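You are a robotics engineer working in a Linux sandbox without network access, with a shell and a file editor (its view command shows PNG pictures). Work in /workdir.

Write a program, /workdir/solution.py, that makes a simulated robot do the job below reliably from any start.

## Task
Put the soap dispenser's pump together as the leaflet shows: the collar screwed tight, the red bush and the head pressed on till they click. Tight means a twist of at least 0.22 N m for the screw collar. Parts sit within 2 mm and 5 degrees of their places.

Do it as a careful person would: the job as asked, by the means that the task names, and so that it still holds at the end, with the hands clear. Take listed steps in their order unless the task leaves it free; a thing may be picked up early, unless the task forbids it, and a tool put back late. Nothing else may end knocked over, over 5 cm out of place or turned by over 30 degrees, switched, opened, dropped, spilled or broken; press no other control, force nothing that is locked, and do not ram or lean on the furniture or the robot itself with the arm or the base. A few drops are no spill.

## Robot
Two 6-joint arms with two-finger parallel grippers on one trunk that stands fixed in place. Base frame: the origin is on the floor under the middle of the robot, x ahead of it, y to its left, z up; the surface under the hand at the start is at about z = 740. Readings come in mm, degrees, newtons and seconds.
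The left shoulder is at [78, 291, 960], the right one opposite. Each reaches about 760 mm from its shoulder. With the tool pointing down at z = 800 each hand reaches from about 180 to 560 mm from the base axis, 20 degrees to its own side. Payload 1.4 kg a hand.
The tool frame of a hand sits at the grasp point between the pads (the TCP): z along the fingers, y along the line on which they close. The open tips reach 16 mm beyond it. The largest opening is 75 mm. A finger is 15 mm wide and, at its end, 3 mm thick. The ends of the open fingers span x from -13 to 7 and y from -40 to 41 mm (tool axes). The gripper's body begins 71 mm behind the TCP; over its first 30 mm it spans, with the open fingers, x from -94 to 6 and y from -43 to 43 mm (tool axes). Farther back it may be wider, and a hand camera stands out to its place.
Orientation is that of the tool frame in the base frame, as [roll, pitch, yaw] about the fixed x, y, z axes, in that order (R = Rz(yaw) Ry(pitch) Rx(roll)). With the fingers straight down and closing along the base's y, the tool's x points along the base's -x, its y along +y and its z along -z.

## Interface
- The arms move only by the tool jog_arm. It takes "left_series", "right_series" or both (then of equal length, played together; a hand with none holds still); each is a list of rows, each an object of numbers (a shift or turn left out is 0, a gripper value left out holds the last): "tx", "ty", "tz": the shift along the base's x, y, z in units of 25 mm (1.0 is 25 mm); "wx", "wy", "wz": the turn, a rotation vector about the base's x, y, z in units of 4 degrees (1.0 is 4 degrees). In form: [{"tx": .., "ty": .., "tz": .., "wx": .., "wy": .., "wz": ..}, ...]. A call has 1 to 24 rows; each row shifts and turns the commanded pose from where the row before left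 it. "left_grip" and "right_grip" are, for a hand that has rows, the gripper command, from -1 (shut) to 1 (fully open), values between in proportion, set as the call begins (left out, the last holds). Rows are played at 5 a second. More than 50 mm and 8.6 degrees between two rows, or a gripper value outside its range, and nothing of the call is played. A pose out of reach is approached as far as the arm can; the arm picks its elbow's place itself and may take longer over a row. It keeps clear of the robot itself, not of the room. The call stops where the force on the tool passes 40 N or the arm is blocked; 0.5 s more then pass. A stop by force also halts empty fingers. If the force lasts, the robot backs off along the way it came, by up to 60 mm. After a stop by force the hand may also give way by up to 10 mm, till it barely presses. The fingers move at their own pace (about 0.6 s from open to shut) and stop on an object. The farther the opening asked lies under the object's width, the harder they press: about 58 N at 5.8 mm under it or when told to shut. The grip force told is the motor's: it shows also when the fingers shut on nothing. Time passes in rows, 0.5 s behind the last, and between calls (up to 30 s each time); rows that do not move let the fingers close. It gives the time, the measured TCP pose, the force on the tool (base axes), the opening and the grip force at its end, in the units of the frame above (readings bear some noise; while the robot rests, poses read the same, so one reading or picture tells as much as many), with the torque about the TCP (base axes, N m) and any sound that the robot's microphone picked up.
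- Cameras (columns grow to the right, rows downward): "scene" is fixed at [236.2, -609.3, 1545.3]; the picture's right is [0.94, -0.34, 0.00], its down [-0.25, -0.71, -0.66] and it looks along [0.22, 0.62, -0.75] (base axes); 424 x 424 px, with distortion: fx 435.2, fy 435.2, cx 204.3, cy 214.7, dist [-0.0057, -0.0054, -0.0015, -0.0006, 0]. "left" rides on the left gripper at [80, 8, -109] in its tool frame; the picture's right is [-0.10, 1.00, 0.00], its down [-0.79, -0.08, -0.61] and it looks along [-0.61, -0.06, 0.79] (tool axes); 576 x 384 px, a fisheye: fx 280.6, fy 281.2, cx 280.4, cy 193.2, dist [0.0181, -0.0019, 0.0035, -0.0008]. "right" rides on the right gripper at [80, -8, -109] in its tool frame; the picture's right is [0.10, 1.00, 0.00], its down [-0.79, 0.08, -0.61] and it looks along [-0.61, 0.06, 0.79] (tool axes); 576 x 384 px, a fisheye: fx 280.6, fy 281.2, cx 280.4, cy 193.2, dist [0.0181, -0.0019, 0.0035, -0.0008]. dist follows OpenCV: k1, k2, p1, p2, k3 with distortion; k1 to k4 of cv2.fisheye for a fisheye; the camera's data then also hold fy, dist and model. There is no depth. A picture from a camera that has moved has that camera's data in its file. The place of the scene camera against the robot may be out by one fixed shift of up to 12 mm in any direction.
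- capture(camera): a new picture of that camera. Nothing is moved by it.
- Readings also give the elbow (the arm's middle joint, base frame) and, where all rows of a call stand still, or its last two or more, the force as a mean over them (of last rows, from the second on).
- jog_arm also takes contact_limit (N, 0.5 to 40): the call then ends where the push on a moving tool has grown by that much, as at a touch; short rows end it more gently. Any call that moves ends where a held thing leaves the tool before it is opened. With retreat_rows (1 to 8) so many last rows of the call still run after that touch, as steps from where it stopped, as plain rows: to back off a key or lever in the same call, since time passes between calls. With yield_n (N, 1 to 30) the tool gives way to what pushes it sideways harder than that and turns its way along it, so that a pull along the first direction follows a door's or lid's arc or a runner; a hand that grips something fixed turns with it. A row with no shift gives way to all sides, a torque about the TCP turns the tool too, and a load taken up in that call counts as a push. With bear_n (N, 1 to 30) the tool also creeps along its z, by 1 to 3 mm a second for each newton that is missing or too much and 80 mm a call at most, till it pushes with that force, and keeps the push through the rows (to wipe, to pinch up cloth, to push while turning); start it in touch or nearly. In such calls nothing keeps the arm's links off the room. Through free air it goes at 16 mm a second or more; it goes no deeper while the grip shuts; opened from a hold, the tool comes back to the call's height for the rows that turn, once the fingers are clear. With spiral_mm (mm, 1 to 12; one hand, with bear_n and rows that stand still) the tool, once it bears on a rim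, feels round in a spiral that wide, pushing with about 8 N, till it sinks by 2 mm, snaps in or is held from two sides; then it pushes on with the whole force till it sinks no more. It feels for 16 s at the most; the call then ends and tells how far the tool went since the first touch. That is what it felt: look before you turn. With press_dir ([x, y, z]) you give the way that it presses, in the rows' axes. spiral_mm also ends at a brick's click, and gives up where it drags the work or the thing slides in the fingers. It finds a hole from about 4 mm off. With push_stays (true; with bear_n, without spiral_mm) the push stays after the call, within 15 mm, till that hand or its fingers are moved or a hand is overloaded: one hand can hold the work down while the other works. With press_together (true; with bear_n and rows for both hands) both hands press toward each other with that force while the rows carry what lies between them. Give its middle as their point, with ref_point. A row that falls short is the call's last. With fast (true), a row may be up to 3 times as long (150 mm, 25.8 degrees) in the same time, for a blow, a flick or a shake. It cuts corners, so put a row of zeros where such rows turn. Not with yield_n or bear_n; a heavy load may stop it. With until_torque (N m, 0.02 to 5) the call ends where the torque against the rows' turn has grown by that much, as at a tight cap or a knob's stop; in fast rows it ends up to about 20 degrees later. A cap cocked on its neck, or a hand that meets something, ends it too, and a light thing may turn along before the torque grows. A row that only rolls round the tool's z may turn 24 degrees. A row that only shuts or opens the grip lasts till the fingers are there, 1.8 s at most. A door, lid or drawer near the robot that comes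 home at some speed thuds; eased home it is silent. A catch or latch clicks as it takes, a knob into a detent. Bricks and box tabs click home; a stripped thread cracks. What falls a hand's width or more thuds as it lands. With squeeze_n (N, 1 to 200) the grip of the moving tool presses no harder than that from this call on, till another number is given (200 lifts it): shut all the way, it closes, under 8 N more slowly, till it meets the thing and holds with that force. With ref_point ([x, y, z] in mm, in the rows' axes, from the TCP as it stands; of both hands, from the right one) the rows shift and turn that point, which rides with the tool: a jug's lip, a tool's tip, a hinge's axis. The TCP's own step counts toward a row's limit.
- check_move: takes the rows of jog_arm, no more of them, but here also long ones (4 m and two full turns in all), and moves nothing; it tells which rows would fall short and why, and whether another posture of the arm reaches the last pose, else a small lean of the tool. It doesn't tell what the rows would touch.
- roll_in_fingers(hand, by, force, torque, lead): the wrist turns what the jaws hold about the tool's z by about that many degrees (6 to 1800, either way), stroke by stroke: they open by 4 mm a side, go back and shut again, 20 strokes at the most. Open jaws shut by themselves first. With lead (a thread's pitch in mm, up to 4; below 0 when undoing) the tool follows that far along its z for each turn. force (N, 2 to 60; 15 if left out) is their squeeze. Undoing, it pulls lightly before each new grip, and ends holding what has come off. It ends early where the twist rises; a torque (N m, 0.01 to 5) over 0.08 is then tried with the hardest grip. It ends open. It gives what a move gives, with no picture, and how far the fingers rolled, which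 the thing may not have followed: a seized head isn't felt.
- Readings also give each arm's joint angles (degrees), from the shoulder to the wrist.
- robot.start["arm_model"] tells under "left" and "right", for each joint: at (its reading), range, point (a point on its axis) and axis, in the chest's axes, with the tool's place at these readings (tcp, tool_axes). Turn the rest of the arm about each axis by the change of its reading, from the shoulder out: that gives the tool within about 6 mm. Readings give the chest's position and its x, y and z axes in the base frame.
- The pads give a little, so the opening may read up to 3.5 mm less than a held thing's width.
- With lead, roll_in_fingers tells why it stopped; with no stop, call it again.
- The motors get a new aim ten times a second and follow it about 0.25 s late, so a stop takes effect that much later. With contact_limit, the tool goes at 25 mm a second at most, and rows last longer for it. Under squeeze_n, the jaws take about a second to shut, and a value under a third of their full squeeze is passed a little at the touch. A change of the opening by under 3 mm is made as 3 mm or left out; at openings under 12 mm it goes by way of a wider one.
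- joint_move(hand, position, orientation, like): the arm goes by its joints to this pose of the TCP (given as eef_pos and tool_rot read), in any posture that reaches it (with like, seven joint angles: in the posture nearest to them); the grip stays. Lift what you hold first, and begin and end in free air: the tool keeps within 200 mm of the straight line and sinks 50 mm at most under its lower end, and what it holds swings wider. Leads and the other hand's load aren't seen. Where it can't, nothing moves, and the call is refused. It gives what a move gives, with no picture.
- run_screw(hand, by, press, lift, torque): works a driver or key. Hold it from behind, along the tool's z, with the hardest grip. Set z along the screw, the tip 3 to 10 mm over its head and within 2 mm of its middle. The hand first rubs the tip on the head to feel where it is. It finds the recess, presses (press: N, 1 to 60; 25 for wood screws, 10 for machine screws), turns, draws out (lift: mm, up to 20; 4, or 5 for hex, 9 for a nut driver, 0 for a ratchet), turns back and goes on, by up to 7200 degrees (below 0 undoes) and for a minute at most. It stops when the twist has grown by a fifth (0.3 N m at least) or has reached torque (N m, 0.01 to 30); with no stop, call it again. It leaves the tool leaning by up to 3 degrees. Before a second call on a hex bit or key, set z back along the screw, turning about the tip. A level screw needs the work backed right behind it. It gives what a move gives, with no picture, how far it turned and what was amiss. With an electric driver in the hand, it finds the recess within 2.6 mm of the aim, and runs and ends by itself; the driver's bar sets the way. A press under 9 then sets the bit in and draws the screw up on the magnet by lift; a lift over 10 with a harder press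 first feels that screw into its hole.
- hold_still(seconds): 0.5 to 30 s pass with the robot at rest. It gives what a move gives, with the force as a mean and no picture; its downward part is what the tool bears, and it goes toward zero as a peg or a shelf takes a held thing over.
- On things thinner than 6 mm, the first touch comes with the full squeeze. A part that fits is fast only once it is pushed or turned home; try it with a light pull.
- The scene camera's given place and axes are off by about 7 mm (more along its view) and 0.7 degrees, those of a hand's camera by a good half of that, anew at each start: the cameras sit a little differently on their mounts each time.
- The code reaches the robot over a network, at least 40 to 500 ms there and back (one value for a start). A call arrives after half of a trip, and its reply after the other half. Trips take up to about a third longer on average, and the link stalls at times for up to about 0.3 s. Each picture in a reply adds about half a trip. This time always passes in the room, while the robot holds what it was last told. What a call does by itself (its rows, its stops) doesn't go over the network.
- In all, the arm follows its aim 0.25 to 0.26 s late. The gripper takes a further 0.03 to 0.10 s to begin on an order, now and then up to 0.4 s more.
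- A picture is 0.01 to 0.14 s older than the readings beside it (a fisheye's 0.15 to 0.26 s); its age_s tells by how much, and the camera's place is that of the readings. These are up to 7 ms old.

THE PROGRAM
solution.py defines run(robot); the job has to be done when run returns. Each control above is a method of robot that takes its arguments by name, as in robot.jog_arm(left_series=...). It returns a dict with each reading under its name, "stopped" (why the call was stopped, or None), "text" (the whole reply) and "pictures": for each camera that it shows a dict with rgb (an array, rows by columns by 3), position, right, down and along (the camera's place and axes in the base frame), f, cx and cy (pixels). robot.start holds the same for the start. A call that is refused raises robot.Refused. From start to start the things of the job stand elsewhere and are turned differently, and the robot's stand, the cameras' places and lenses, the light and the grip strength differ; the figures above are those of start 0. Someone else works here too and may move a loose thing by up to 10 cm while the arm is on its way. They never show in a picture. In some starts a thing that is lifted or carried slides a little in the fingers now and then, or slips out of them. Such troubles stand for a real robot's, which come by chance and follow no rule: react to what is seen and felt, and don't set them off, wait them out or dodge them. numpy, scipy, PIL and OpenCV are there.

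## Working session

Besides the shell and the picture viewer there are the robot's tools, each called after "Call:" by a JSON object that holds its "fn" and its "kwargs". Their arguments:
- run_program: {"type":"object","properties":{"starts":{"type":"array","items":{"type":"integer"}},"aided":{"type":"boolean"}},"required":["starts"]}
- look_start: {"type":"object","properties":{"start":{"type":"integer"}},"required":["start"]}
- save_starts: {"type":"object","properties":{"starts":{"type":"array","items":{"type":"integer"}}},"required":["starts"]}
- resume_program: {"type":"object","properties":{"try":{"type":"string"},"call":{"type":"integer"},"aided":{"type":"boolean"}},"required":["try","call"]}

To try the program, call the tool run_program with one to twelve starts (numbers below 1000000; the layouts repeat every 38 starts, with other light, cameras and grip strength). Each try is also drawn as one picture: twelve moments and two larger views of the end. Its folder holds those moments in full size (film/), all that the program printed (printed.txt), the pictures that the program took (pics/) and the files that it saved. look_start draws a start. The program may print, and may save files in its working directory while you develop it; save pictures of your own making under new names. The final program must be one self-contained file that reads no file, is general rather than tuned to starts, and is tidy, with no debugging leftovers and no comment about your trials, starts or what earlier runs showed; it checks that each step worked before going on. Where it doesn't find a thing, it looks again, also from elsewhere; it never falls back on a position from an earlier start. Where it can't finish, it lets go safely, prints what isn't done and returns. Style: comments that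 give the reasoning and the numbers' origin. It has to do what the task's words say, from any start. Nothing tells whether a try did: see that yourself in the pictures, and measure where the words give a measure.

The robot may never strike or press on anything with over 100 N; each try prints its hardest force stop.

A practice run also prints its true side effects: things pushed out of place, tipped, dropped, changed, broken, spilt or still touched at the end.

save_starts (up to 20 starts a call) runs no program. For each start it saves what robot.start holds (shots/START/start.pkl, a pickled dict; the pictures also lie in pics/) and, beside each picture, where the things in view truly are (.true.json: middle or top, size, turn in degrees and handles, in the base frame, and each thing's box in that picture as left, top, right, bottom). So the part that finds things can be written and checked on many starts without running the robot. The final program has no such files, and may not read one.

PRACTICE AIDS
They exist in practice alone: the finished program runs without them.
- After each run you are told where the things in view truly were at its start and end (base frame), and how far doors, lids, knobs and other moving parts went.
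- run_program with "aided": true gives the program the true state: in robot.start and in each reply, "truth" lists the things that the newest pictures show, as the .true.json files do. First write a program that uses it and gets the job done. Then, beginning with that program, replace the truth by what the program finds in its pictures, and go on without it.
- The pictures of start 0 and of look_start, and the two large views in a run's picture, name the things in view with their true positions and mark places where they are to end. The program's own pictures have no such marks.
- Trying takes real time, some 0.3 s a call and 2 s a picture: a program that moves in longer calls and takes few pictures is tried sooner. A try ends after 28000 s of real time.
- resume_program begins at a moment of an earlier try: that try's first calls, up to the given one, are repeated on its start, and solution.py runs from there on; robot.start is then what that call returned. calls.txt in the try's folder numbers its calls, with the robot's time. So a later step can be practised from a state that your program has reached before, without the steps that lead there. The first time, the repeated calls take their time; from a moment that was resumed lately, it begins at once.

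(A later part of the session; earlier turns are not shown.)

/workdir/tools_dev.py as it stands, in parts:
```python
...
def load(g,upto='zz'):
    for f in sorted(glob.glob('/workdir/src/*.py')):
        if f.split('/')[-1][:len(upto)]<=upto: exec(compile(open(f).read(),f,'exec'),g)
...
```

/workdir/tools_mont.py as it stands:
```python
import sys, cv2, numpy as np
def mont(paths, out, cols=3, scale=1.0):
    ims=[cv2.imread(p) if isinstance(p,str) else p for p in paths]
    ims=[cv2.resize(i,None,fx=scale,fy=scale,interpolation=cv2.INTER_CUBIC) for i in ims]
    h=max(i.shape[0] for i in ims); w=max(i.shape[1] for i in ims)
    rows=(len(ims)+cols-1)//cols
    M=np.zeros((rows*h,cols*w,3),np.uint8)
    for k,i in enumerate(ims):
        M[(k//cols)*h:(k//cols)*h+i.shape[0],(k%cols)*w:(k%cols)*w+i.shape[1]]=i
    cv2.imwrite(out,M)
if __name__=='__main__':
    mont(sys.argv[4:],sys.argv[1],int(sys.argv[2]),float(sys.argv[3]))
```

```bash
cd /workdir && cat src/j_hands.py src/k_fit.py; cat dev_hooks.py dev_setup.py exp2.py exp6.py build.py lg.sh
```

```text
# ======================================================================================
# Taking a thing up and setting it down.
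# ======================================================================================

# How each thing is held: the height on it that the fingertips reach down to, its width
# there, the squeeze (N), and how far it must rise to come free of any holder.
HOLDS = {'bottle': (127, 32, 40, 35), 'ring': (4.5, 32.8, 4, 35), 'barrel': (65, 31.5, 12, 35),
         'tube': (63, 16, 12, 72), 'ball': (2, 12, 8, 35), 'spring': (22, 17, 6, 35),
         'piston': (52, 9, 20, 35), 'bush': (7.5, 21, 30, 35), 'collar': (8, 41, 20, 35),
         'head': (13, 32, 30, 35)}
HOVER = 35.0


def hand_on(floor, heading, pitch):
    """The tool's pose, in a part's frame, with the lowest corner of the fingertips at `floor`.
    The corner is set off from the part's axis so that the axis crosses the pads."""
    R = hand_turn(heading, pitch)
    corner, sign = ((7, 0, 15.1), -1) if pitch >= 0 else ((-6, 0, 15.1), 1)
    off = sign * np.interp(abs(pitch), (0, 45, 90), (6, 0, -4))
    return pose(turn(heading * EZ) @ (off, 0, floor) - R @ corner, R)


def strain(q):
    """A cost that grows as the wrist leaves its middle and the joints near their ends."""
    margin = np.minimum(q - RANGES[:, 0], RANGES[:, 1] - q).min(-1)
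    return np.abs(q[..., 4]) / 20 + np.abs(q[..., 5]) / 60 + np.maximum(12 - margin, 0) / 3


def choose_grip(arms, name):
    """The best (arm, tool pose in the thing's frame, opening), or None."""
    floor, width, _, rise = HOLDS[name]
    T = arms[0].belief.at(name)
    if name == 'head':
        headings = [h + k for h in (0, 180) for k in (-36, -18, 0, 18, 36)]      # clear of the spout
    else:
        headings = np.degrees(np.arctan2(T[2, 1], T[2, 0])) + np.arange(0, 360, 15)
    options = np.array([(h, p) for h in headings for p in range(-40, 91, 10)])
    grips = np.array([hand_on(floor, *option) for option in options])
    best = (np.inf, None)
    for arm in arms:
        q = np.array([arm.motors_for(shifted(T @ grips, up * EZ)) for up in (0, 5, rise)])
        for k, play in enumerate((14, 8, 4.5)):
            room = [clearance(arm, stage, width + play, [name], mind_other=False) for stage in q]
            cost = (strain(q).max(0) + np.abs(options[:, 1] - 15) / 15 + 1.5 * k
                    + np.maximum(6 - np.minimum(room[1], room[2]), 0) + norm(T[:2, 3] - SHOULDERS[arm.side][:2]) / 200)
            cost[np.min(room, 0) < 0.3] = np.inf
            if cost.min() < best[0]:
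                best = cost.min(), (arm, grips[cost.argmin()], width + play)
    return best[1]


def landmarks(belief):
    return [name for name in ('long', 'short', 'bottle') if name in belief.values and belief.frames[name] == 'room']


def make_way(arm, postures):
    """Sends the other arm home if it is near where this one is going."""
    if apart(*placed_balls(arm, postures, arm.opening, True), arm.other, arm.other.q[None]).min() < 35:
        travel(arm.other, HOME[arm.other.side])


def clasp(arm, name):
    """The shut fingers leave a thing as it was, but for bringing its axis to their middle."""
    belief, height = arm.belief, HOLDS[name][0] + 3
    held = inverse(arm.tool) @ belief.at(name)
    A = adjoint(inverse(held) @ pose(carry(held, height * EZ)))
    belief.attach(name, arm.side, A @ spread(0.3, 4, 0.3, 5, 1.5, 5) @ A.T)
    middle = belief.own(name) @ pose(height * EZ)
    across = middle.T[1, :3]
    H = np.array([np.r_[across, 0, 0, 0] / 0.15, np.r_[0, 0, 0, np.cross(EZ, across)] / 1.0])
    belief.learn(middle, H.T @ H, -H.T @ (middle.T[1, 3] / 0.15, np.degrees(across[2]) / 1.0))
    arm.load = name
    if name == 'ring':
        across = belief.values[name][1, :3]
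        turned = belief.own(name) @ pose(R=swing(EY, across * (1, 1, 0)))
        belief.put(name, turned, spread(0, 0, 0, 0, 0, 3), arm.side)
        belief.shapes[name] = [Squashed(SHAPES[name][0], arm.opening / HOLDS[name][1])]


def pick(arms, name):
    """Takes a thing from where it stands.  Returns the arm that holds it."""
    belief = arms[0].belief
    choice = choose_grip(arms, name)
    if choice is None:
        raise Trouble('no hand can get at the ' + name)
    arm, grip, opening = choice
    _, width, squeeze, rise = HOLDS[name]
    log('pick', name, arm.side, 'opening', opening, 'pitch %.0f' % angle(-grip[:3, 2], EZ))
    about = [name] + [other for other in landmarks(belief) if other != name]
    above = arm.motors_for(shifted(belief.at(name) @ grip, HOVER * EZ))
    make_way(arm, above[None])
    travel(arm, above)
    for height in (12, 0):
        if not look(arm, about)[name]:
            raise Trouble('the %s is not where it was' % name)
        arm.line(shifted(belief.at(name) @ grip, height * EZ), opening=opening)
    look(arm, [name])
    ok = arm.settle(belief.at(name) @ grip, 13 * EZ, across=1.0, along=0.7, tilt=2.5)
    log('   at grip', ok, gap(arm.tool, belief.at(name) @ grip))
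    arm.fingers(0, squeeze)
    log('   shut', arm.opening, arm.reply[arm.side + '_grasp_force'])
    if abs(arm.opening - (17 if name == 'ring' else width - 1)) > 4:
        raise Trouble('the fingers did not close on the ' + name)
    clasp(arm, name)
    arm.line(shifted(arm.tool, rise * EZ))
    if not look(arm, [name])[name]:
        raise Trouble('the %s did not come along' % name)
    log('   in hand', gap(inverse(grip), belief.values[name]), arm.opening)
    return arm


def upright_at(arm, R, point):
    """The tool's pose nearest to the rotation R that holds the load upright with its foot at a point."""
    held = arm.belief.values[arm.load]
    R = swing(R @ held[:3, 2], EZ) @ R
    return pose(point - R @ held[:3, 3], R)


def choose_heading(arm, point, rise, skip=()):
    """The hand's best rotation for holding its load upright at a point and `rise` above it."""
    first = upright_at(arm, arm.tool[:3, :3], point)[:3, :3]
    tools = np.array([upright_at(arm, turn(h * EZ) @ first, point) for h in range(0, 360, 6)])
    q = np.array([arm.motors_for(shifted(tools, up * EZ)) for up in (0, rise)])
    room = np.min([clearance(arm, stage, skip=skip, mind_other=False) for stage in q], 0)
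    cost = np.where(room > 3, strain(q).max(0) + np.maximum(12 - room, 0) / 3, np.inf)
    if not np.isfinite(cost.min()):
        raise Trouble('the %s arm cannot bring the %s there' % (arm.side, arm.load))
    return tools[cost.argmin(), :3, :3]


def release(arm, frame, noise, rise=HOVER):
    name = arm.load
    arm.belief.attach(name, frame, noise)
    arm.load, arm.belief.shapes[name] = None, SHAPES[name]
    arm.fingers(HOLDS[name][1] + 9)
    arm.line(shifted(arm.tool, rise * EZ))


def stand(belief, name, height, deviation):
    """Takes in that a thing stands upright with its foot at a height."""
    known = belief.where(name)
    R = known.T[:3, :3]
    H = np.array([np.r_[R[2], 0, 0, 0], np.r_[0, 0, 0, R[0]], np.r_[0, 0, 0, R[1]]]) / deviation
    miss = np.r_[height - known.T[2, 3], turn_vector(swing(R[:, 2], EZ))[:2]] / deviation
    belief.learn(known, H.T @ H, H.T @ miss)


def set_down(arm, spot):
    """Stands the load on the table."""
    belief, name, point = arm.belief, arm.load, np.r_[spot, TABLE]
    R = choose_heading(arm, point, HOVER, [name])
    above = arm.motors_for(upright_at(arm, R, point + HOVER * EZ))
    make_way(arm, above[None])
    travel(arm, above, 25)
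    log('   force', arm.force, arm.bias)
    look(arm, [name] + landmarks(belief))
    arm.line(upright_at(arm, R, point + 6 * EZ))
    arm.settle(upright_at(arm, R, point + 4 * EZ), belief.values[name][:3, 3], across=5, along=2, tilt=1)
    arm.line(upright_at(arm, R, point - 5 * EZ), 3, free=False)
    log('   down', belief.at(name)[:3, 3], arm.force)
    release(arm, 'room', spread(3, 3, 2, 2, 2, 2))
    stand(belief, name, TABLE, 0.1)
    look(arm, [name])


# ======================================================================================
# Putting a part in.
# ======================================================================================

# For each part, as heights of its foot above the bottle's: the rims that it must pass (whose, and
# where), where it is let go, and where it then rests.
BARREL = 77.6
MOUTH, STEM = BARREL + 80.2, BARREL + 126
SEATS = {'ring': ([('bottle', 142)], 138.5, 136),
         'barrel': ([('ring', 146)], BARREL + 6, BARREL),
         'tube': ([('barrel', MOUTH), ('barrel', MOUTH - 60)], MOUTH - 62, 24),
         'ball': ([('barrel', MOUTH)], MOUTH - 0.5, 89),
         'spring': ([('barrel', MOUTH)], MOUTH - 20, 101),
         'piston': ([('barrel', MOUTH)], MOUTH - 18, 137),
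         'bush': ([('piston', STEM), ('barrel', MOUTH)], MOUTH - 2, MOUTH - 5.8),
         'collar': ([('piston', STEM), ('bush', 149.5)], 142, 129),
         'head': ([('piston', STEM)], STEM - 3, STEM - 12)}


def on_axis(belief, host, height):
    """The point at a height above the bottle's foot that lies over the top of the host."""
    top = carry(belief.at(host), max(solid.high for solid in SHAPES[host]) * EZ)
    return np.r_[top[:2], belief.at('bottle')[2, 3] + height]


def watch(arm, points, postures):
    """Brings the other hand's camera to where it sees the points from the side."""
    helper, middle = arm.other, np.mean(points, 0)
    bearing = lambda eye: np.degrees(np.arctan2(*(middle[:2] - eye[:2])[::-1]))
    own = bearing(np.array(SHOULDERS[helper.side]))
    q = vantage(helper, points, own + np.arange(-30, 31, 15), own, postures)
    if q is None:
        raise Trouble('no place for the second camera')
    travel(helper, q)


def enter(arm, R, host, height, depth=3.0):
    """Lines the load up just over a rim, by both cameras, and dips it in."""
    belief, name = arm.belief, arm.load
    about = list(dict.fromkeys([name, host, 'bottle']))
    for lead in (7, 3):
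        found = [look(eye, about, steady=['spring']) for eye in (arm.other, arm)]
        if not all(any(f[n] for f in found) for n in (name, host)):
            raise Trouble('the %s and the %s are not both in sight' % (name, host))
        if lead > 3:
            arm.line(upright_at(arm, R, on_axis(belief, host, height + 3)), 6)
    goal = upright_at(arm, R, on_axis(belief, host, height))
    foot = belief.values[name][:3, 3]
    way = goal[:3, :3] @ (adjoint(pose(-foot)) @ joint_levers(arm.q)[:, 1])[:3]
    ok = arm.settle(shifted(goal, 2.5 * way / way[2]), foot, across=0.35, along=1.3, tilt=1.0, axis=unit(way))
    rel = belief.where(name).seen_from(belief.where(host))
    log('   lined up', ok, belief.at(name)[:3, 3] - on_axis(belief, host, height), 'tilt %.1f' % angle(belief.at(name)[:3, 2], EZ), 'sd', np.sqrt(np.diag(belief.doubt(rel))))
    drop = belief.at(name)[2, 3] - goal[2, 3] - (goal[:3, :3] @ foot)[2] + depth
    arm.step_joints(np.eye(6)[1] * drop / -way[2])
    log('   dipped', belief.at(name)[:3, 3] - on_axis(belief, host, height), arm.force)


def lower(arm, R, host, height):
    """Takes the load straight down, in steps so short that a snag pushes with a few newtons only."""
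    belief = arm.belief
    above = lambda: belief.at(arm.load)[2, 3] - on_axis(belief, host, height)[2]
    for step in (5, 9, 13, 17, 21, 21, 21):
        before = above()
        if before < 1.2:
            return
        arm.line(upright_at(arm, R, on_axis(belief, host, height + max(before - step, 0))), 5, free=False)
        log('   lower', belief.at(arm.load)[:3, 3] - on_axis(belief, host, height), arm.force)
        if above() < 3:
            return
        if before - above() < min(step, before) - 2.5:
            raise Trouble('the %s is stuck' % arm.load)


def insert(arm):
    belief, name = arm.belief, arm.load
    rims, free, _ = SEATS[name]
    (host, first), (_, last) = rims[0], rims[-1]
    R = choose_heading(arm, on_axis(belief, host, free), first + 32 - free, [name, *SEATS, 'bottle'])
    postures = arm.motors_for(np.array([upright_at(arm, R, on_axis(belief, host, h)) for h in (first + 32, last, free)]))
    watch(arm, [on_axis(belief, host, h) for h in (min(first, MOUTH) - 25, first, first + 20)], postures)
    travel(arm, postures[0])
    look(arm, [name])
    for host, rim in rims:
        arm.line(upright_at(arm, R, on_axis(belief, host, rim + 8)), 6, free=rim == first)
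        enter(arm, R, host, rim, min(3, rim - free))
    lower(arm, R, host, free)
    log('   in', belief.at(name)[:3, 3] - on_axis(belief, host, free), arm.force)
    look(arm.other, [name, 'bottle'], steady=['spring'])
    return R


def press(arm, forces):
    """Pushes the load straight down, harder and harder, till it clicks.  Returns whether it did."""
    q, heard = arm.q, False
    for force in forces:
        aim = q + arm.bias + arm.strain_for(q, force)
        arm.play([*ramp_to(arm.aim, aim, 5), aim, aim, aim])
        log('   press', force, arm.force, arm.belief.at(arm.load)[:3, 3], arm.q - q)
        heard = 'click' in arm.reply['text']
        if heard:
            break
    arm.play(ramp_to(arm.aim, arm.q + arm.bias, 8))
    return heard


def seat(arm):
    belief, name = arm.belief, arm.load
    rims, _, height = SEATS[name]
    host = rims[-1][0]
    release(arm, 'bottle', np.zeros((6, 6)), 30)
    x, y, _ = carry(inverse(belief.at('bottle')), on_axis(belief, host, height))
    belief.put(name, pose((x, y, height), swing(belief.values[name][:3, 2], EZ) @ belief.values[name][:3, :3]), spread(0.5, 0.5, 1.5, 0.7, 0.7, 3), 'bottle')
    about = [name, 'bottle']
    look(arm.other, about, steady=['spring'])
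    look(arm, about, steady=['spring'])
    log('   seated', belief.values[name][:3, 3], 'tilt %.1f' % angle(belief.at(name)[:3, 2], EZ))


# ---------------------------------------------------------------- development hooks
import os, pickle, time, sys
np.set_printoptions(suppress=True, linewidth=200, precision=2)
LOG = open('log.txt', 'w', buffering=1)
def log(*a): print(*a, file=LOG)
NAMES={'soap dispenser':'bottle','seal ring':'ring','pump barrel':'barrel','dip tube':'tube','valve ball':'ball','pump spring':'spring','pump piston':'piston','guide bush':'bush','screw collar':'collar','pump head':'head','leaflet':'leaflet'}
def tname(t): return NAMES.get(t['name']) or {320:'long',256:'short'}.get(int(t['size'][0]),t['name'])
HALF=dict(bottle=71,ring=5,barrel=40,tube=35,ball=6,spring=18,piston=33.5,bush=7.5,collar=11.4,head=13,long=37,short=31,leaflet=133)
def tpose(t):
    n=tname(t); T=pose([*t['centre'][:2],t['foot_top_z'][0]],turn(t['yaw']*EZ))
    if n=='head': T=T@pose([0,13,0],turn(-90*EZ))
    if n=='leaflet': T=T@pose([0,-96,0],turn(90*EZ))
    return T
class Spy:
    def __init__(s,robot): s.robot=robot; s.start=robot.start; s.Refused=robot.Refused; s.calls=0; s.truth={}; s.pics=0; s.t0=time.time(); s.take(robot.start)
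    def take(s,r):
        for t in r.get('truth') or []: s.truth[tname(t)]=t
    def __getattr__(s,n):
        def call(**k):
            if s.calls>BUDGET[0]: raise SystemError('call budget')
            r=getattr(s.robot,n)(**k); s.calls+=1; s.take(r)
            if n=='capture': s.pics+=1; s.last_pic=r['pictures'][k['camera']]
            elif r.get('stopped') or r.get('sound') or 'click' in r['text'] or n!='jog_arm': log('   !',s.calls,n,r.get('stopped'),'|',' / '.join(l for l in r['text'].split('\n') if not l.startswith(('left_','right_','chest','t:','truth')))[:400])
            return r
        return call
BUDGET=[700]; SPY=[None]; SHOTS=[]
def picture(view,marks,tag,crop=25,size=420):
    im=(255*np.clip(view.rgb[:,:,::-1]/200,0,1)**.75).astype(np.uint8); lo=np.zeros(2,int)
    marks=[m for m in marks if len(m[0])]
    if crop is not None and marks:
        U=np.vstack([m[0] for m in marks if m[2]] or [m[0] for m in marks]); lo=np.maximum(U.min(0)-crop,0).astype(int); hi=(U.max(0)+crop).astype(int); im=im[lo[1]:hi[1],lo[0]:hi[0]]
    z=size/max(im.shape[:2]); im=cv2.resize(im,None,fx=z,fy=z,interpolation=cv2.INTER_CUBIC)
    for U,c,_ in marks:
        for u in (U-lo+.5)*z-.5: cv2.circle(im,(int(round(u[0])),int(round(u[1]))),0,c,-1)
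    im=np.ascontiguousarray(im[::-1,::-1]); cv2.putText(im,tag,(2,12),cv2.FONT_HERSHEY_SIMPLEX,.42,(0,255,255),1,cv2.LINE_AA)
    os.makedirs('ov',exist_ok=True); cv2.imwrite('ov/%03d.jpg'%SPY[0].pics,im,[cv2.IMWRITE_JPEG_QUALITY,92])
_fit_thing=fit_thing; _look=look; MARKS=[]
def fit_thing(arm,view,name,noise=0.0):
    seen,f=_fit_thing(arm,view,name,noise); ok=f.count>0
    log('      fit',name+'*'*(np.ndim(noise)>0),f.count,'share %.2f surprise %.1f'%(f.share,f.surprise),gap(seen.T,f.T))
    if ok:
        u=f.outline.project(f.T)[0]; main=name not in('long','short','leaflet','bottle')
        MARKS.extend([(u[f.found>.5],(0,255,0),main),(u[f.found<=.5],(0,0,255),main)])
    return seen,f
def look(arm,names,view=None,steady=()):
    view=view or arm.photo(); MARKS.clear(); b=arm.belief
    log('   look #%d'%SPY[0].pics,arm.side,'call',SPY[0].calls)
    r=_look(arm,names,view,steady); picture(view,MARKS,'%d %s %s'%(SPY[0].pics,arm.side,','.join(names)))
    pickle.dump(dict(pic=SPY[0].last_pic,grey=arm.grey,side=arm.side,names=names,camera=b.camera(arm.side).T,things={n:b.at(n) for n in SHAPES if n in b.values},tools={a.side:(a.tool,a.opening) for a in (arm,arm.other)},truth=dict(SPY[0].truth)),open('ov/%03d.pkl'%SPY[0].pics,'wb'))
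    return r
def compare(b,names):
    for n in names:
        t=SPY[0].truth.get(n)
        if t and n in b.values:
            T=b.at(n); log('      %-7s belief'%n,carry(T,[13*(n=='head'),0,HALF[n]]),'tilt %.1f'%angle(T[:3,2],EZ),'sd',np.sqrt(np.diag(b.doubt(b.where(n))))[:3],'truth',t['centre'],t['tilt'],t['foot_top_z'])

_play=Arm.play; FL=open('forces.txt','w',buffering=1)
def play(self,aims,opening=None,**o):
    r=_play(self,aims,opening,**o)
    if not r: print(self.side,*np.r_[self.aim,self.q,self.bias,self.force,self.reply[self.side+'_moment']].round(3),file=FL)
    return r
Arm.play=play

def setup(robot):
    robot=SPY[0]=Spy(robot); b=Belief(SHAPES); arms={s:Arm(s,robot,b) for s in SIDES}
    arms['left'].other,arms['right'].other=arms['right'],arms['left']
    for s,a in arms.items():
        a.grey=table_grey(robot.start['pictures'][s]); f=learn_mount(a,View(robot.start['pictures'][s],a.grey)); log('mount',f.count,f.share,f.surprise)
    def from_truth():
        for n,t in robot.truth.items():
            if n in SHAPES and n not in b.values and t['tilt']<3: b.put(n,tpose(t),spread(.6,.6,.1,.1,.1,.5) if n not in('piston','tube') else spread(.6,.6,.3,1,1,1))
    from_truth()
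    for s,a in arms.items(): travel(a,HOME[s])
    for s,a in arms.items():
        k=1 if s=='left' else -1
        for p,hd,pt in (((300,300,1010),0,15),((330,130,990),-40,25),((400,430,980),-50,20)):
            travel(a,a.motors_for(pose([p[0],k*p[1],p[2]],hand_turn(k*hd,pt)))); v=a.photo(); from_truth(); learn_mount(a,v)
            look(a,[n for n in('long','short','bottle','collar','ring','bush','head','ball','barrel') if n in b.values],v)
        travel(a,HOME[s])
    return robot,b,list(arms.values())
def station(b):
    G=np.array([(x,y,TABLE+6) for x in range(300,401,10) for y in range(-100,101,10)],float)
    db=np.min([SHAPES[n][0].distance(carry(inverse(b.at(n)),G)) for n in('long','short')],0)
    dp=np.min([norm(G[:,:2]-b.at(n)[:2,3]) for n in SEATS if n in b.values],0)
    cost=norm((G[:,:2]-[350,0])*[1,1.3])+3*np.maximum(0,85-dp)+2*np.maximum(0,60-db)+1e3*(db<40)
    return G[cost.argmin(),:2]
import traceback
def guarded(f):
    def run(robot):
        try: f(robot)
        except Exception: log(traceback.format_exc()); print('FAILED',traceback.format_exc()[-200:])
        log('time',time.time()-SPY[0].t0,'calls',SPY[0].calls,'cpu',time.process_time())
    return run

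def resync(b,n):
    t=SPY[0].truth[n]
    if norm(carry(b.at(n),[13*(n=='head'),0,HALF[n]])-t['centre'])>8 and t['tilt']<3: log('MOVED',n); b.put(n,tpose(t),spread(.6,.6,.1,.1,.1,.5)); return True
def pick2(arms,n):
    try: return pick(arms,n)
    except Trouble as e:
        log('TROUBLE',e); b=arms[0].belief
        if 'not where' not in str(e) or not resync(b,n): raise
        return pick(arms,n)

import base64, zlib
def checkpoint(arms,tag):
    b=arms[0].belief; sq={n:s[0].scale[1] for n,s in b.shapes.items() if isinstance(s[0],Squashed)}
    pickle.dump(dict(b={k:v for k,v in b.__dict__.items() if k!='shapes'},sq=sq,calls=SPY[0].calls,pics=SPY[0].pics,truth=SPY[0].truth,
        arms=[{k:v for k,v in a.__dict__.items() if k not in('robot','belief','other','reply')} for a in arms]),open('ck_%s.pkl'%tag,'wb')); log('CHECKPOINT',tag,'call',SPY[0].calls)
def restore(robot):
    d=pickle.loads(zlib.decompress(base64.b64decode(CK))); robot=SPY[0]=Spy(robot); robot.calls,robot.pics=d['calls'],d['pics']; robot.truth={**d['truth'],**robot.truth}
    b=Belief(SHAPES); b.__dict__.update(d['b'])
    for n,s in d['sq'].items(): b.shapes[n]=[Squashed(SHAPES[n][0],s)]
    arms=[Arm.__new__(Arm) for _ in SIDES]
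    for a,o,s in zip(arms,arms[::-1],d['arms']): a.__dict__.update(s); a.robot,a.belief,a.other,a.reply=robot,b,o,robot.start
    return robot,b,arms

def pick3(arms,n):
    for k in range(3):
        try: return pick2(arms,n)
        except Trouble as e:
            if 'come along' not in str(e): raise
            a=[a for a in arms if a.load][0]; a.load=None; b=a.belief; b.shapes[n]=SHAPES[n]; b.put(n,tpose(SPY[0].truth[n]),spread(.6,.6,.1,.1,.1,.5)); a.fingers(60)
@guarded
def run(robot):
    robot,b,arms=setup(robot)
    spot=station(b); arm=pick3(arms,'bottle'); set_down(arm,spot); compare(b,['bottle']); checkpoint(arms,'bottle')
    for n in ('ring','barrel','tube','ball','spring','piston','bush','collar'):
        arm=pick3(arms,n); insert(arm); checkpoint(arms,n+'_in')
        if n=='bush': press(arm,(4,8,12,16,20,25,30)); log(arm.reply.keys())
        if n!='collar': seat(arm)
        compare(b,[n,'bottle']); checkpoint(arms,n)
@guarded
def run(robot):
    robot,b,arms=restore(robot)
    for n in ('spring','piston','bush','collar'):
        arm=pick2(arms,n); insert(arm); checkpoint(arms,n+'_in')
        if n=='bush': press(arm,(4,8,12,16,20,25,30)); log(arm.reply.keys())
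        if n!='collar': seat(arm)
        compare(b,[n,'bottle']); checkpoint(arms,n)
import sys,glob,base64,zlib,pickle
s=''.join(open(f).read() for f in sorted(glob.glob('/workdir/src/*.py')))
for f in sys.argv[1:]:
    if f.endswith('.pkl'):
        raw=open(f,'rb').read(); s+='\nCK=%r\n'%base64.b64encode(zlib.compress(raw)); print('resume at call',pickle.loads(raw)['calls'])
    else: s+=open(f).read()
open('/workdir/solution.py','w').write(s); compile(s,'solution.py','exec'); print(len(s.split('\n')),'lines')
#!/bin/bash
# lg.sh run start frompattern
sed -n "/$3/,\$p" /workdir/runs/$1*_start$2/log.txt | grep -v "share 0.00\|fit long\|fit short" | sed 's/\[ */[/; s/  */ /g' | awk '/look #/{printf "\n%s%s", $2, substr($3,1,1); next} /^ fit/{printf " %s %s %s s%s;", $2,$3,$5,$7; next} {printf "\n%s", $0}' | cut -c1-200; echo
```

```bash
cd /workdir && ./lg.sh 024 16 "^pick"; ls runs/024_start16/ runs/024_start16/ov; cat ovm.py
```

```text
pick spring right opening 31 pitch 10
#61r spring 69 1.28 s0.2;
#62r spring 79 1.27 s0.5;
#63r spring 86 1.67 s0.3;
 at grip True [-0.75 0.07 0.31 0.18 0.07 1.44]
 shut 16.3 6.9
#64r spring 87 0.94 s0.8;
 in hand [-1.43 2.16 1.28 0.76 0.68 -1.76] 16.3
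#65r spring 86 0.74 s0.9; spring* 84 0.79 s0.4;
#66l spring 40 1.00 s1.8; barrel 144 0.93 s2.0; bottle 216 0.85 s2.3;
#67r spring 87 0.74 s0.9; barrel 188 0.95 s1.5; bottle 335 0.85 s6.1; bottle* 333 0.85 s4.0;
#68l spring 36 0.39 s0.6; barrel 120 0.89 s5.3; barrel* 124 0.91 s1.6; bottle 223 0.86 s5.0; bottle* 224 0.85 s3.4;
#69r spring 86 0.65 s1.0; barrel 149 0.91 s2.9; bottle 316 0.86 s4.1; bottle* 325 0.87 s1.0;
 lined up True [0.2 0.26 2.22] tilt 0.8 sd [ 0.62 0.46 0.45 0.74 0.67 12.67]
 dipped [0.04 -0.17 -0.4 ] [-2.3 -1.3 0.8]
 lower [0.18 -0.13 19.53] [-1.2 -1. 3.5]
Traceback (most recent call last):
 File "solution.py", line 1538, in run
 try: f(robot)
 ~^^^^^^^
 File "solution.py", line 1571, in run
 arm=pick2(arms,n); insert(arm); checkpoint(arms,n+'_in')
 ~~~~~~^^^^^
 File "solution.py", line 1416, in insert
 lower(arm, R, host, free)
 ~~~~~^^^^^^^^^^^^^^^^^^^^
 File "solution.py", line 1401, in lower
 raise Trouble('the %s is stuck' % arm.load)
<run_path>.Trouble: the spring is stuck

time 31.05797505378723 calls 191 cpu 6.049828319

runs/024_start16/:
calls.txt
film
film.png
forces.txt
log.txt
ov
pics
printed.txt
solution.py

runs/024_start16/ov:
061.jpg
061.pkl
062.jpg
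062.pkl
063.jpg
063.pkl
064.jpg
064.pkl
065.jpg
065.pkl
066.jpg
066.pkl
067.jpg
067.pkl
068.jpg
068.pkl
069.jpg
069.pkl
import sys,glob
from tools_mont import mont
d=sorted(glob.glob('/workdir/runs/%s*/ov'%sys.argv[1]))[-1]; a,b=int(sys.argv[2]),int(sys.argv[3])
fs=[f for f in sorted(glob.glob(d+'/*.jpg')) if a<=int(f[-7:-4])<=b]
mont(fs,'/workdir/tmp/m.png',int(sys.argv[4]) if len(sys.argv)>4 else 4,float(sys.argv[5]) if len(sys.argv)>5 else .8)
```

```bash
cd /workdir && python3 ovm.py 024_start16 61 69 3 1.0; ls runs/024_start16/pics | tail -8
```

```text
216_left.json
216_left.png
217_right.json
217_right.png
219_left.json
219_left.png
220_right.json
220_right.png
```

View /workdir/tmp/m.png

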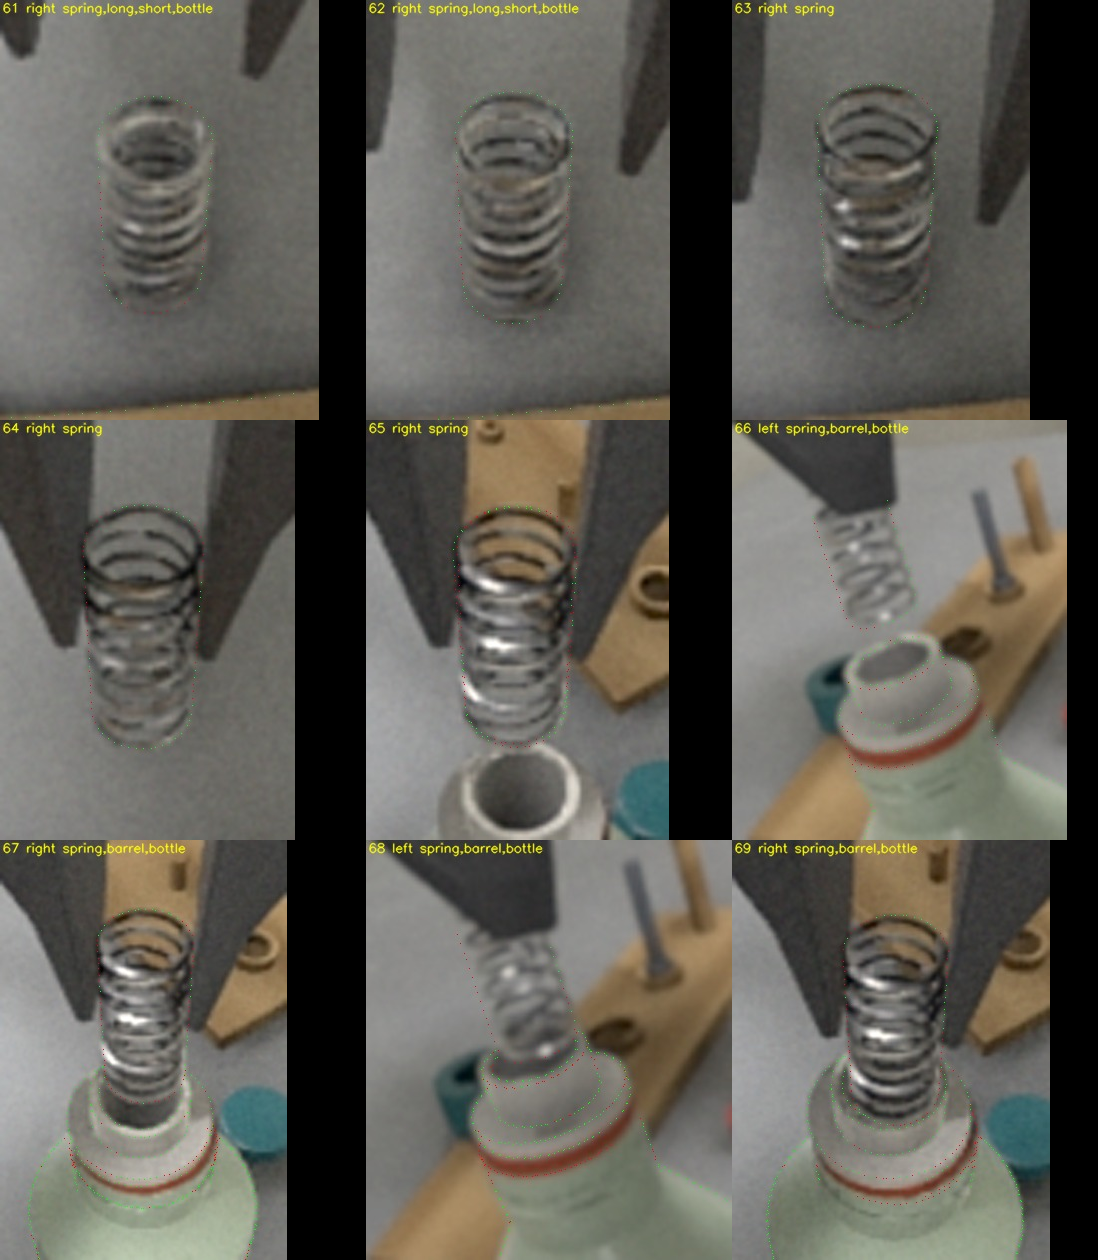

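```bash
cd /workdir && grep -v "fit long\|fit short" runs/024_start16/log.txt | head -50; cat zoom.py; python3 -c "
import pickle
d=pickle.load(open('runs/024_start16/ov/069.pkl','rb'))
for k in ('spring','barrel','piston','bush','head','collar','ring','bottle','tube'): print(d['truth'][k])
"; cat runs/024_start16/printed.txt | tail -30
```

```text
pick spring right opening 31 pitch 10
   look #61 right call 170
      fit spring 69 share 1.28 surprise 0.2 [-0.04 -0.12 -0.05 -0.    0.02  0.  ]
      fit bottle 0 share 0.00 surprise inf [0. 0. 0. 0. 0. 0.]
   look #62 right call 172
      fit spring 79 share 1.27 surprise 0.5 [ 0.13  0.13  0.02  0.05 -0.06 -0.01]
      fit bottle 0 share 0.00 surprise inf [0. 0. 0. 0. 0. 0.]
   look #63 right call 174
      fit spring 86 share 1.67 surprise 0.3 [ 0.06  0.05 -0.   -0.    0.04 -0.  ]
   at grip True [-0.75  0.07  0.31  0.18  0.07  1.44]
   shut 16.3 6.9
   look #64 right call 178
      fit spring 87 share 0.94 surprise 0.8 [-0.32  0.13 -0.01  0.61  0.56 -0.01]
   in hand [-1.43  2.16  1.28  0.76  0.68 -1.76] 16.3
   look #65 right call 181
      fit spring 86 share 0.74 surprise 0.9 [-0.26  0.27 -0.04  0.76  0.52 -0.02]
      fit spring* 84 share 0.79 surprise 0.4 [-0.84  0.86  0.2   3.5   1.81  0.07]
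   look #66 left call 183
      fit spring 40 share 1.00 surprise 1.8 [ 0.98 -1.64  0.32 -0.32 -0.24 -0.13]
      fit barrel 144 share 0.93 surprise 2.0 [ 1.28  0.29 -0.18  0.19 -0.09 -0.11]
      fit bottle 216 share 0.85 surprise 2.3 [-0.06  0.53  0.19 -0.16  0.03  0.21]
   look #67 right call 184
      fit spring 87 share 0.74 surprise 0.9 [ 0.04 -0.09 -0.09  0.22 -0.11 -0.  ]
      fit barrel 188 share 0.95 surprise 1.5 [-0.58  0.24  0.05 -0.2   0.2   0.2 ]
      fit bottle 335 share 0.85 surprise 6.1 [-0.25  0.87  0.03  0.93  0.87  0.15]
      fit bottle* 333 share 0.85 surprise 4.0 [-0.37  1.32  0.13  1.07  1.01  1.89]
   look #68 left call 186
      fit spring 36 share 0.39 surprise 0.6 [ 0.03 -0.26  0.01 -0.04 -0.02  0.01]
      fit barrel 120 share 0.89 surprise 5.3 [ 0.93  0.27 -0.52 -0.35  0.62 -0.29]
      fit barrel* 124 share 0.91 surprise 1.6 [ 0.98  0.15 -0.3  -0.81  0.78 -0.03]
      fit bottle 223 share 0.86 surprise 5.0 [-0.13 -0.46  0.03 -0.93 -0.56 -0.25]
      fit bottle* 224 share 0.85 surprise 3.4 [-0.16 -0.68  0.2  -1.03 -0.7   0.01]
   look #69 right call 187
      fit spring 86 share 0.65 surprise 1.0 [-0.14  0.19  0.04  0.62  0.16 -0.01]
      fit barrel 149 share 0.91 surprise 2.9 [-1.7  -0.91 -0.69 -0.17  0.3   1.99]
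      fit bottle 316 share 0.86 surprise 4.1 [ 1.19  1.56  0.27  0.08 -0.34  3.68]
      fit bottle* 325 share 0.87 surprise 1.0 [ 0.92  2.05  0.05  0.34 -0.02 -1.97]
   lined up True [0.2  0.26 2.22] tilt 0.8 sd [ 0.62  0.46  0.45  0.74  0.67 12.67]
   dipped [ 0.04 -0.17 -0.4 ] [-2.3 -1.3  0.8]
   lower [ 0.18 -0.13 19.53] [-1.2 -1.   3.5]
Traceback (most recent call last):
  File "solution.py", line 1538, in run
    try: f(robot)
         ~^^^^^^^
  File "solution.py", line 1571, in run
    arm=pick2(arms,n); insert(arm); checkpoint(arms,n+'_in')
                       ~~~~~~^^^^^
  File "solution.py", line 1416, in insert
    lower(arm, R, host, free)
    ~~~~~^^^^^^^^^^^^^^^^^^^^
import sys,glob,pickle
from tools_dev import *; load(globals(),'h')
from tools_mont import mont
def zoomed(f,name,refit=True,size=640,marks=True):
    d=pickle.load(open(f,'rb')); v=View(d['pic'],d['grey']); T=inverse(d['camera'])@d['things'][name]
    o=Outline(v,SHAPES[name],T,(),3.)
    if refit:
        ft=Fit(v,SHAPES[name],T,spread(1,1,1,1,1,1)); T=ft.T; o=Outline(v,SHAPES[name],T,(),3.)
    u=o.project(T)[0]; lo=np.maximum(u.min(0)-10,0).astype(int); hi=(u.max(0)+10).astype(int)
    g=v.rgb[lo[1]:hi[1],lo[0]:hi[0],::-1]; a,b=np.percentile(g,[1,99.7]); im=(255*np.clip((g-a)/(b-a),0,1)).astype(np.uint8); z=size/max(im.shape[:2])
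    im=cv2.resize(im,None,fx=z,fy=z,interpolation=cv2.INTER_CUBIC)
    if marks:
        for p in (u-lo+.5)*z-.5: cv2.circle(im,(int(round(p[0])),int(round(p[1]))),1,(0,0,255),-1)
    return np.ascontiguousarray(im[::-1,::-1])
if __name__=='__main__':
    d=sorted(glob.glob('/workdir/runs/%s*/ov'%sys.argv[1]))[-1]
    mont([zoomed(d+'/%03d.pkl'%int(k),sys.argv[2],marks=not k.startswith('0')) for k in sys.argv[3:]],'/workdir/tmp/m.png',4)
{'name': 'pump spring', 'centre': [307.0, -15.0, 918.0], 'size': [17.0, 17.0, 36.0], 'yaw': -78.0, 'tilt': 1, 'foot_top_z': [900.0, 936.0]}
{'name': 'pump barrel', 'centre': [308.0, -12.0, 858.0], 'size': [32.0, 30.0, 80.0], 'yaw': 24.0, 'tilt': 0, 'foot_top_z': [818.0, 898.0]}
{'name': 'pump piston', 'centre': [460.0, -334.0, 785.0], 'size': [17.0, 17.0, 67.0], 'yaw': -90.0, 'tilt': 0, 'foot_top_z': [752.0, 819.0]}
{'name': 'guide bush', 'centre': [366.0, -207.0, 747.0], 'size': [21.0, 21.0, 15.0], 'yaw': -112.0, 'tilt': 0, 'foot_top_z': [740.0, 755.0]}
{'name': 'pump head', 'centre': [378.0, 24.0, 753.0], 'size': [32.0, 58.0, 26.0], 'yaw': -91.0, 'tilt': 0, 'foot_top_z': [740.0, 765.0]}
{'name': 'screw collar', 'centre': [498.0, -209.0, 763.0], 'size': [41.0, 41.0, 23.0], 'yaw': 11.0, 'tilt': 0, 'foot_top_z': [752.0, 775.0]}
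{'name': 'seal ring', 'centre': [308.0, -12.0, 881.0], 'size': [33.0, 33.0, 10.0], 'yaw': -96.0, 'tilt': 0, 'foot_top_z': [876.0, 886.0]}
{'name': 'soap dispenser', 'centre': [309.0, -12.0, 811.0], 'size': [60.0, 60.0, 142.0], 'yaw': -74.0, 'tilt': 0, 'foot_top_z': [740.0, 882.0]}
{'name': 'dip tube', 'centre': [309.0, -12.0, 799.0], 'size': [16.0, 16.0, 70.0], 'yaw': -12.0, 'tilt': 0, 'foot_top_z': [764.0, 834.0]}
FAILED in insert
    lower(arm, R, host, free)
    ~~~~~^^^^^^^^^^^^^^^^^^^^
  File "solution.py", line 1401, in lower
    raise Trouble('the %s is stuck' % arm.load)
<run_path>.Trouble: the spring is stuck
```

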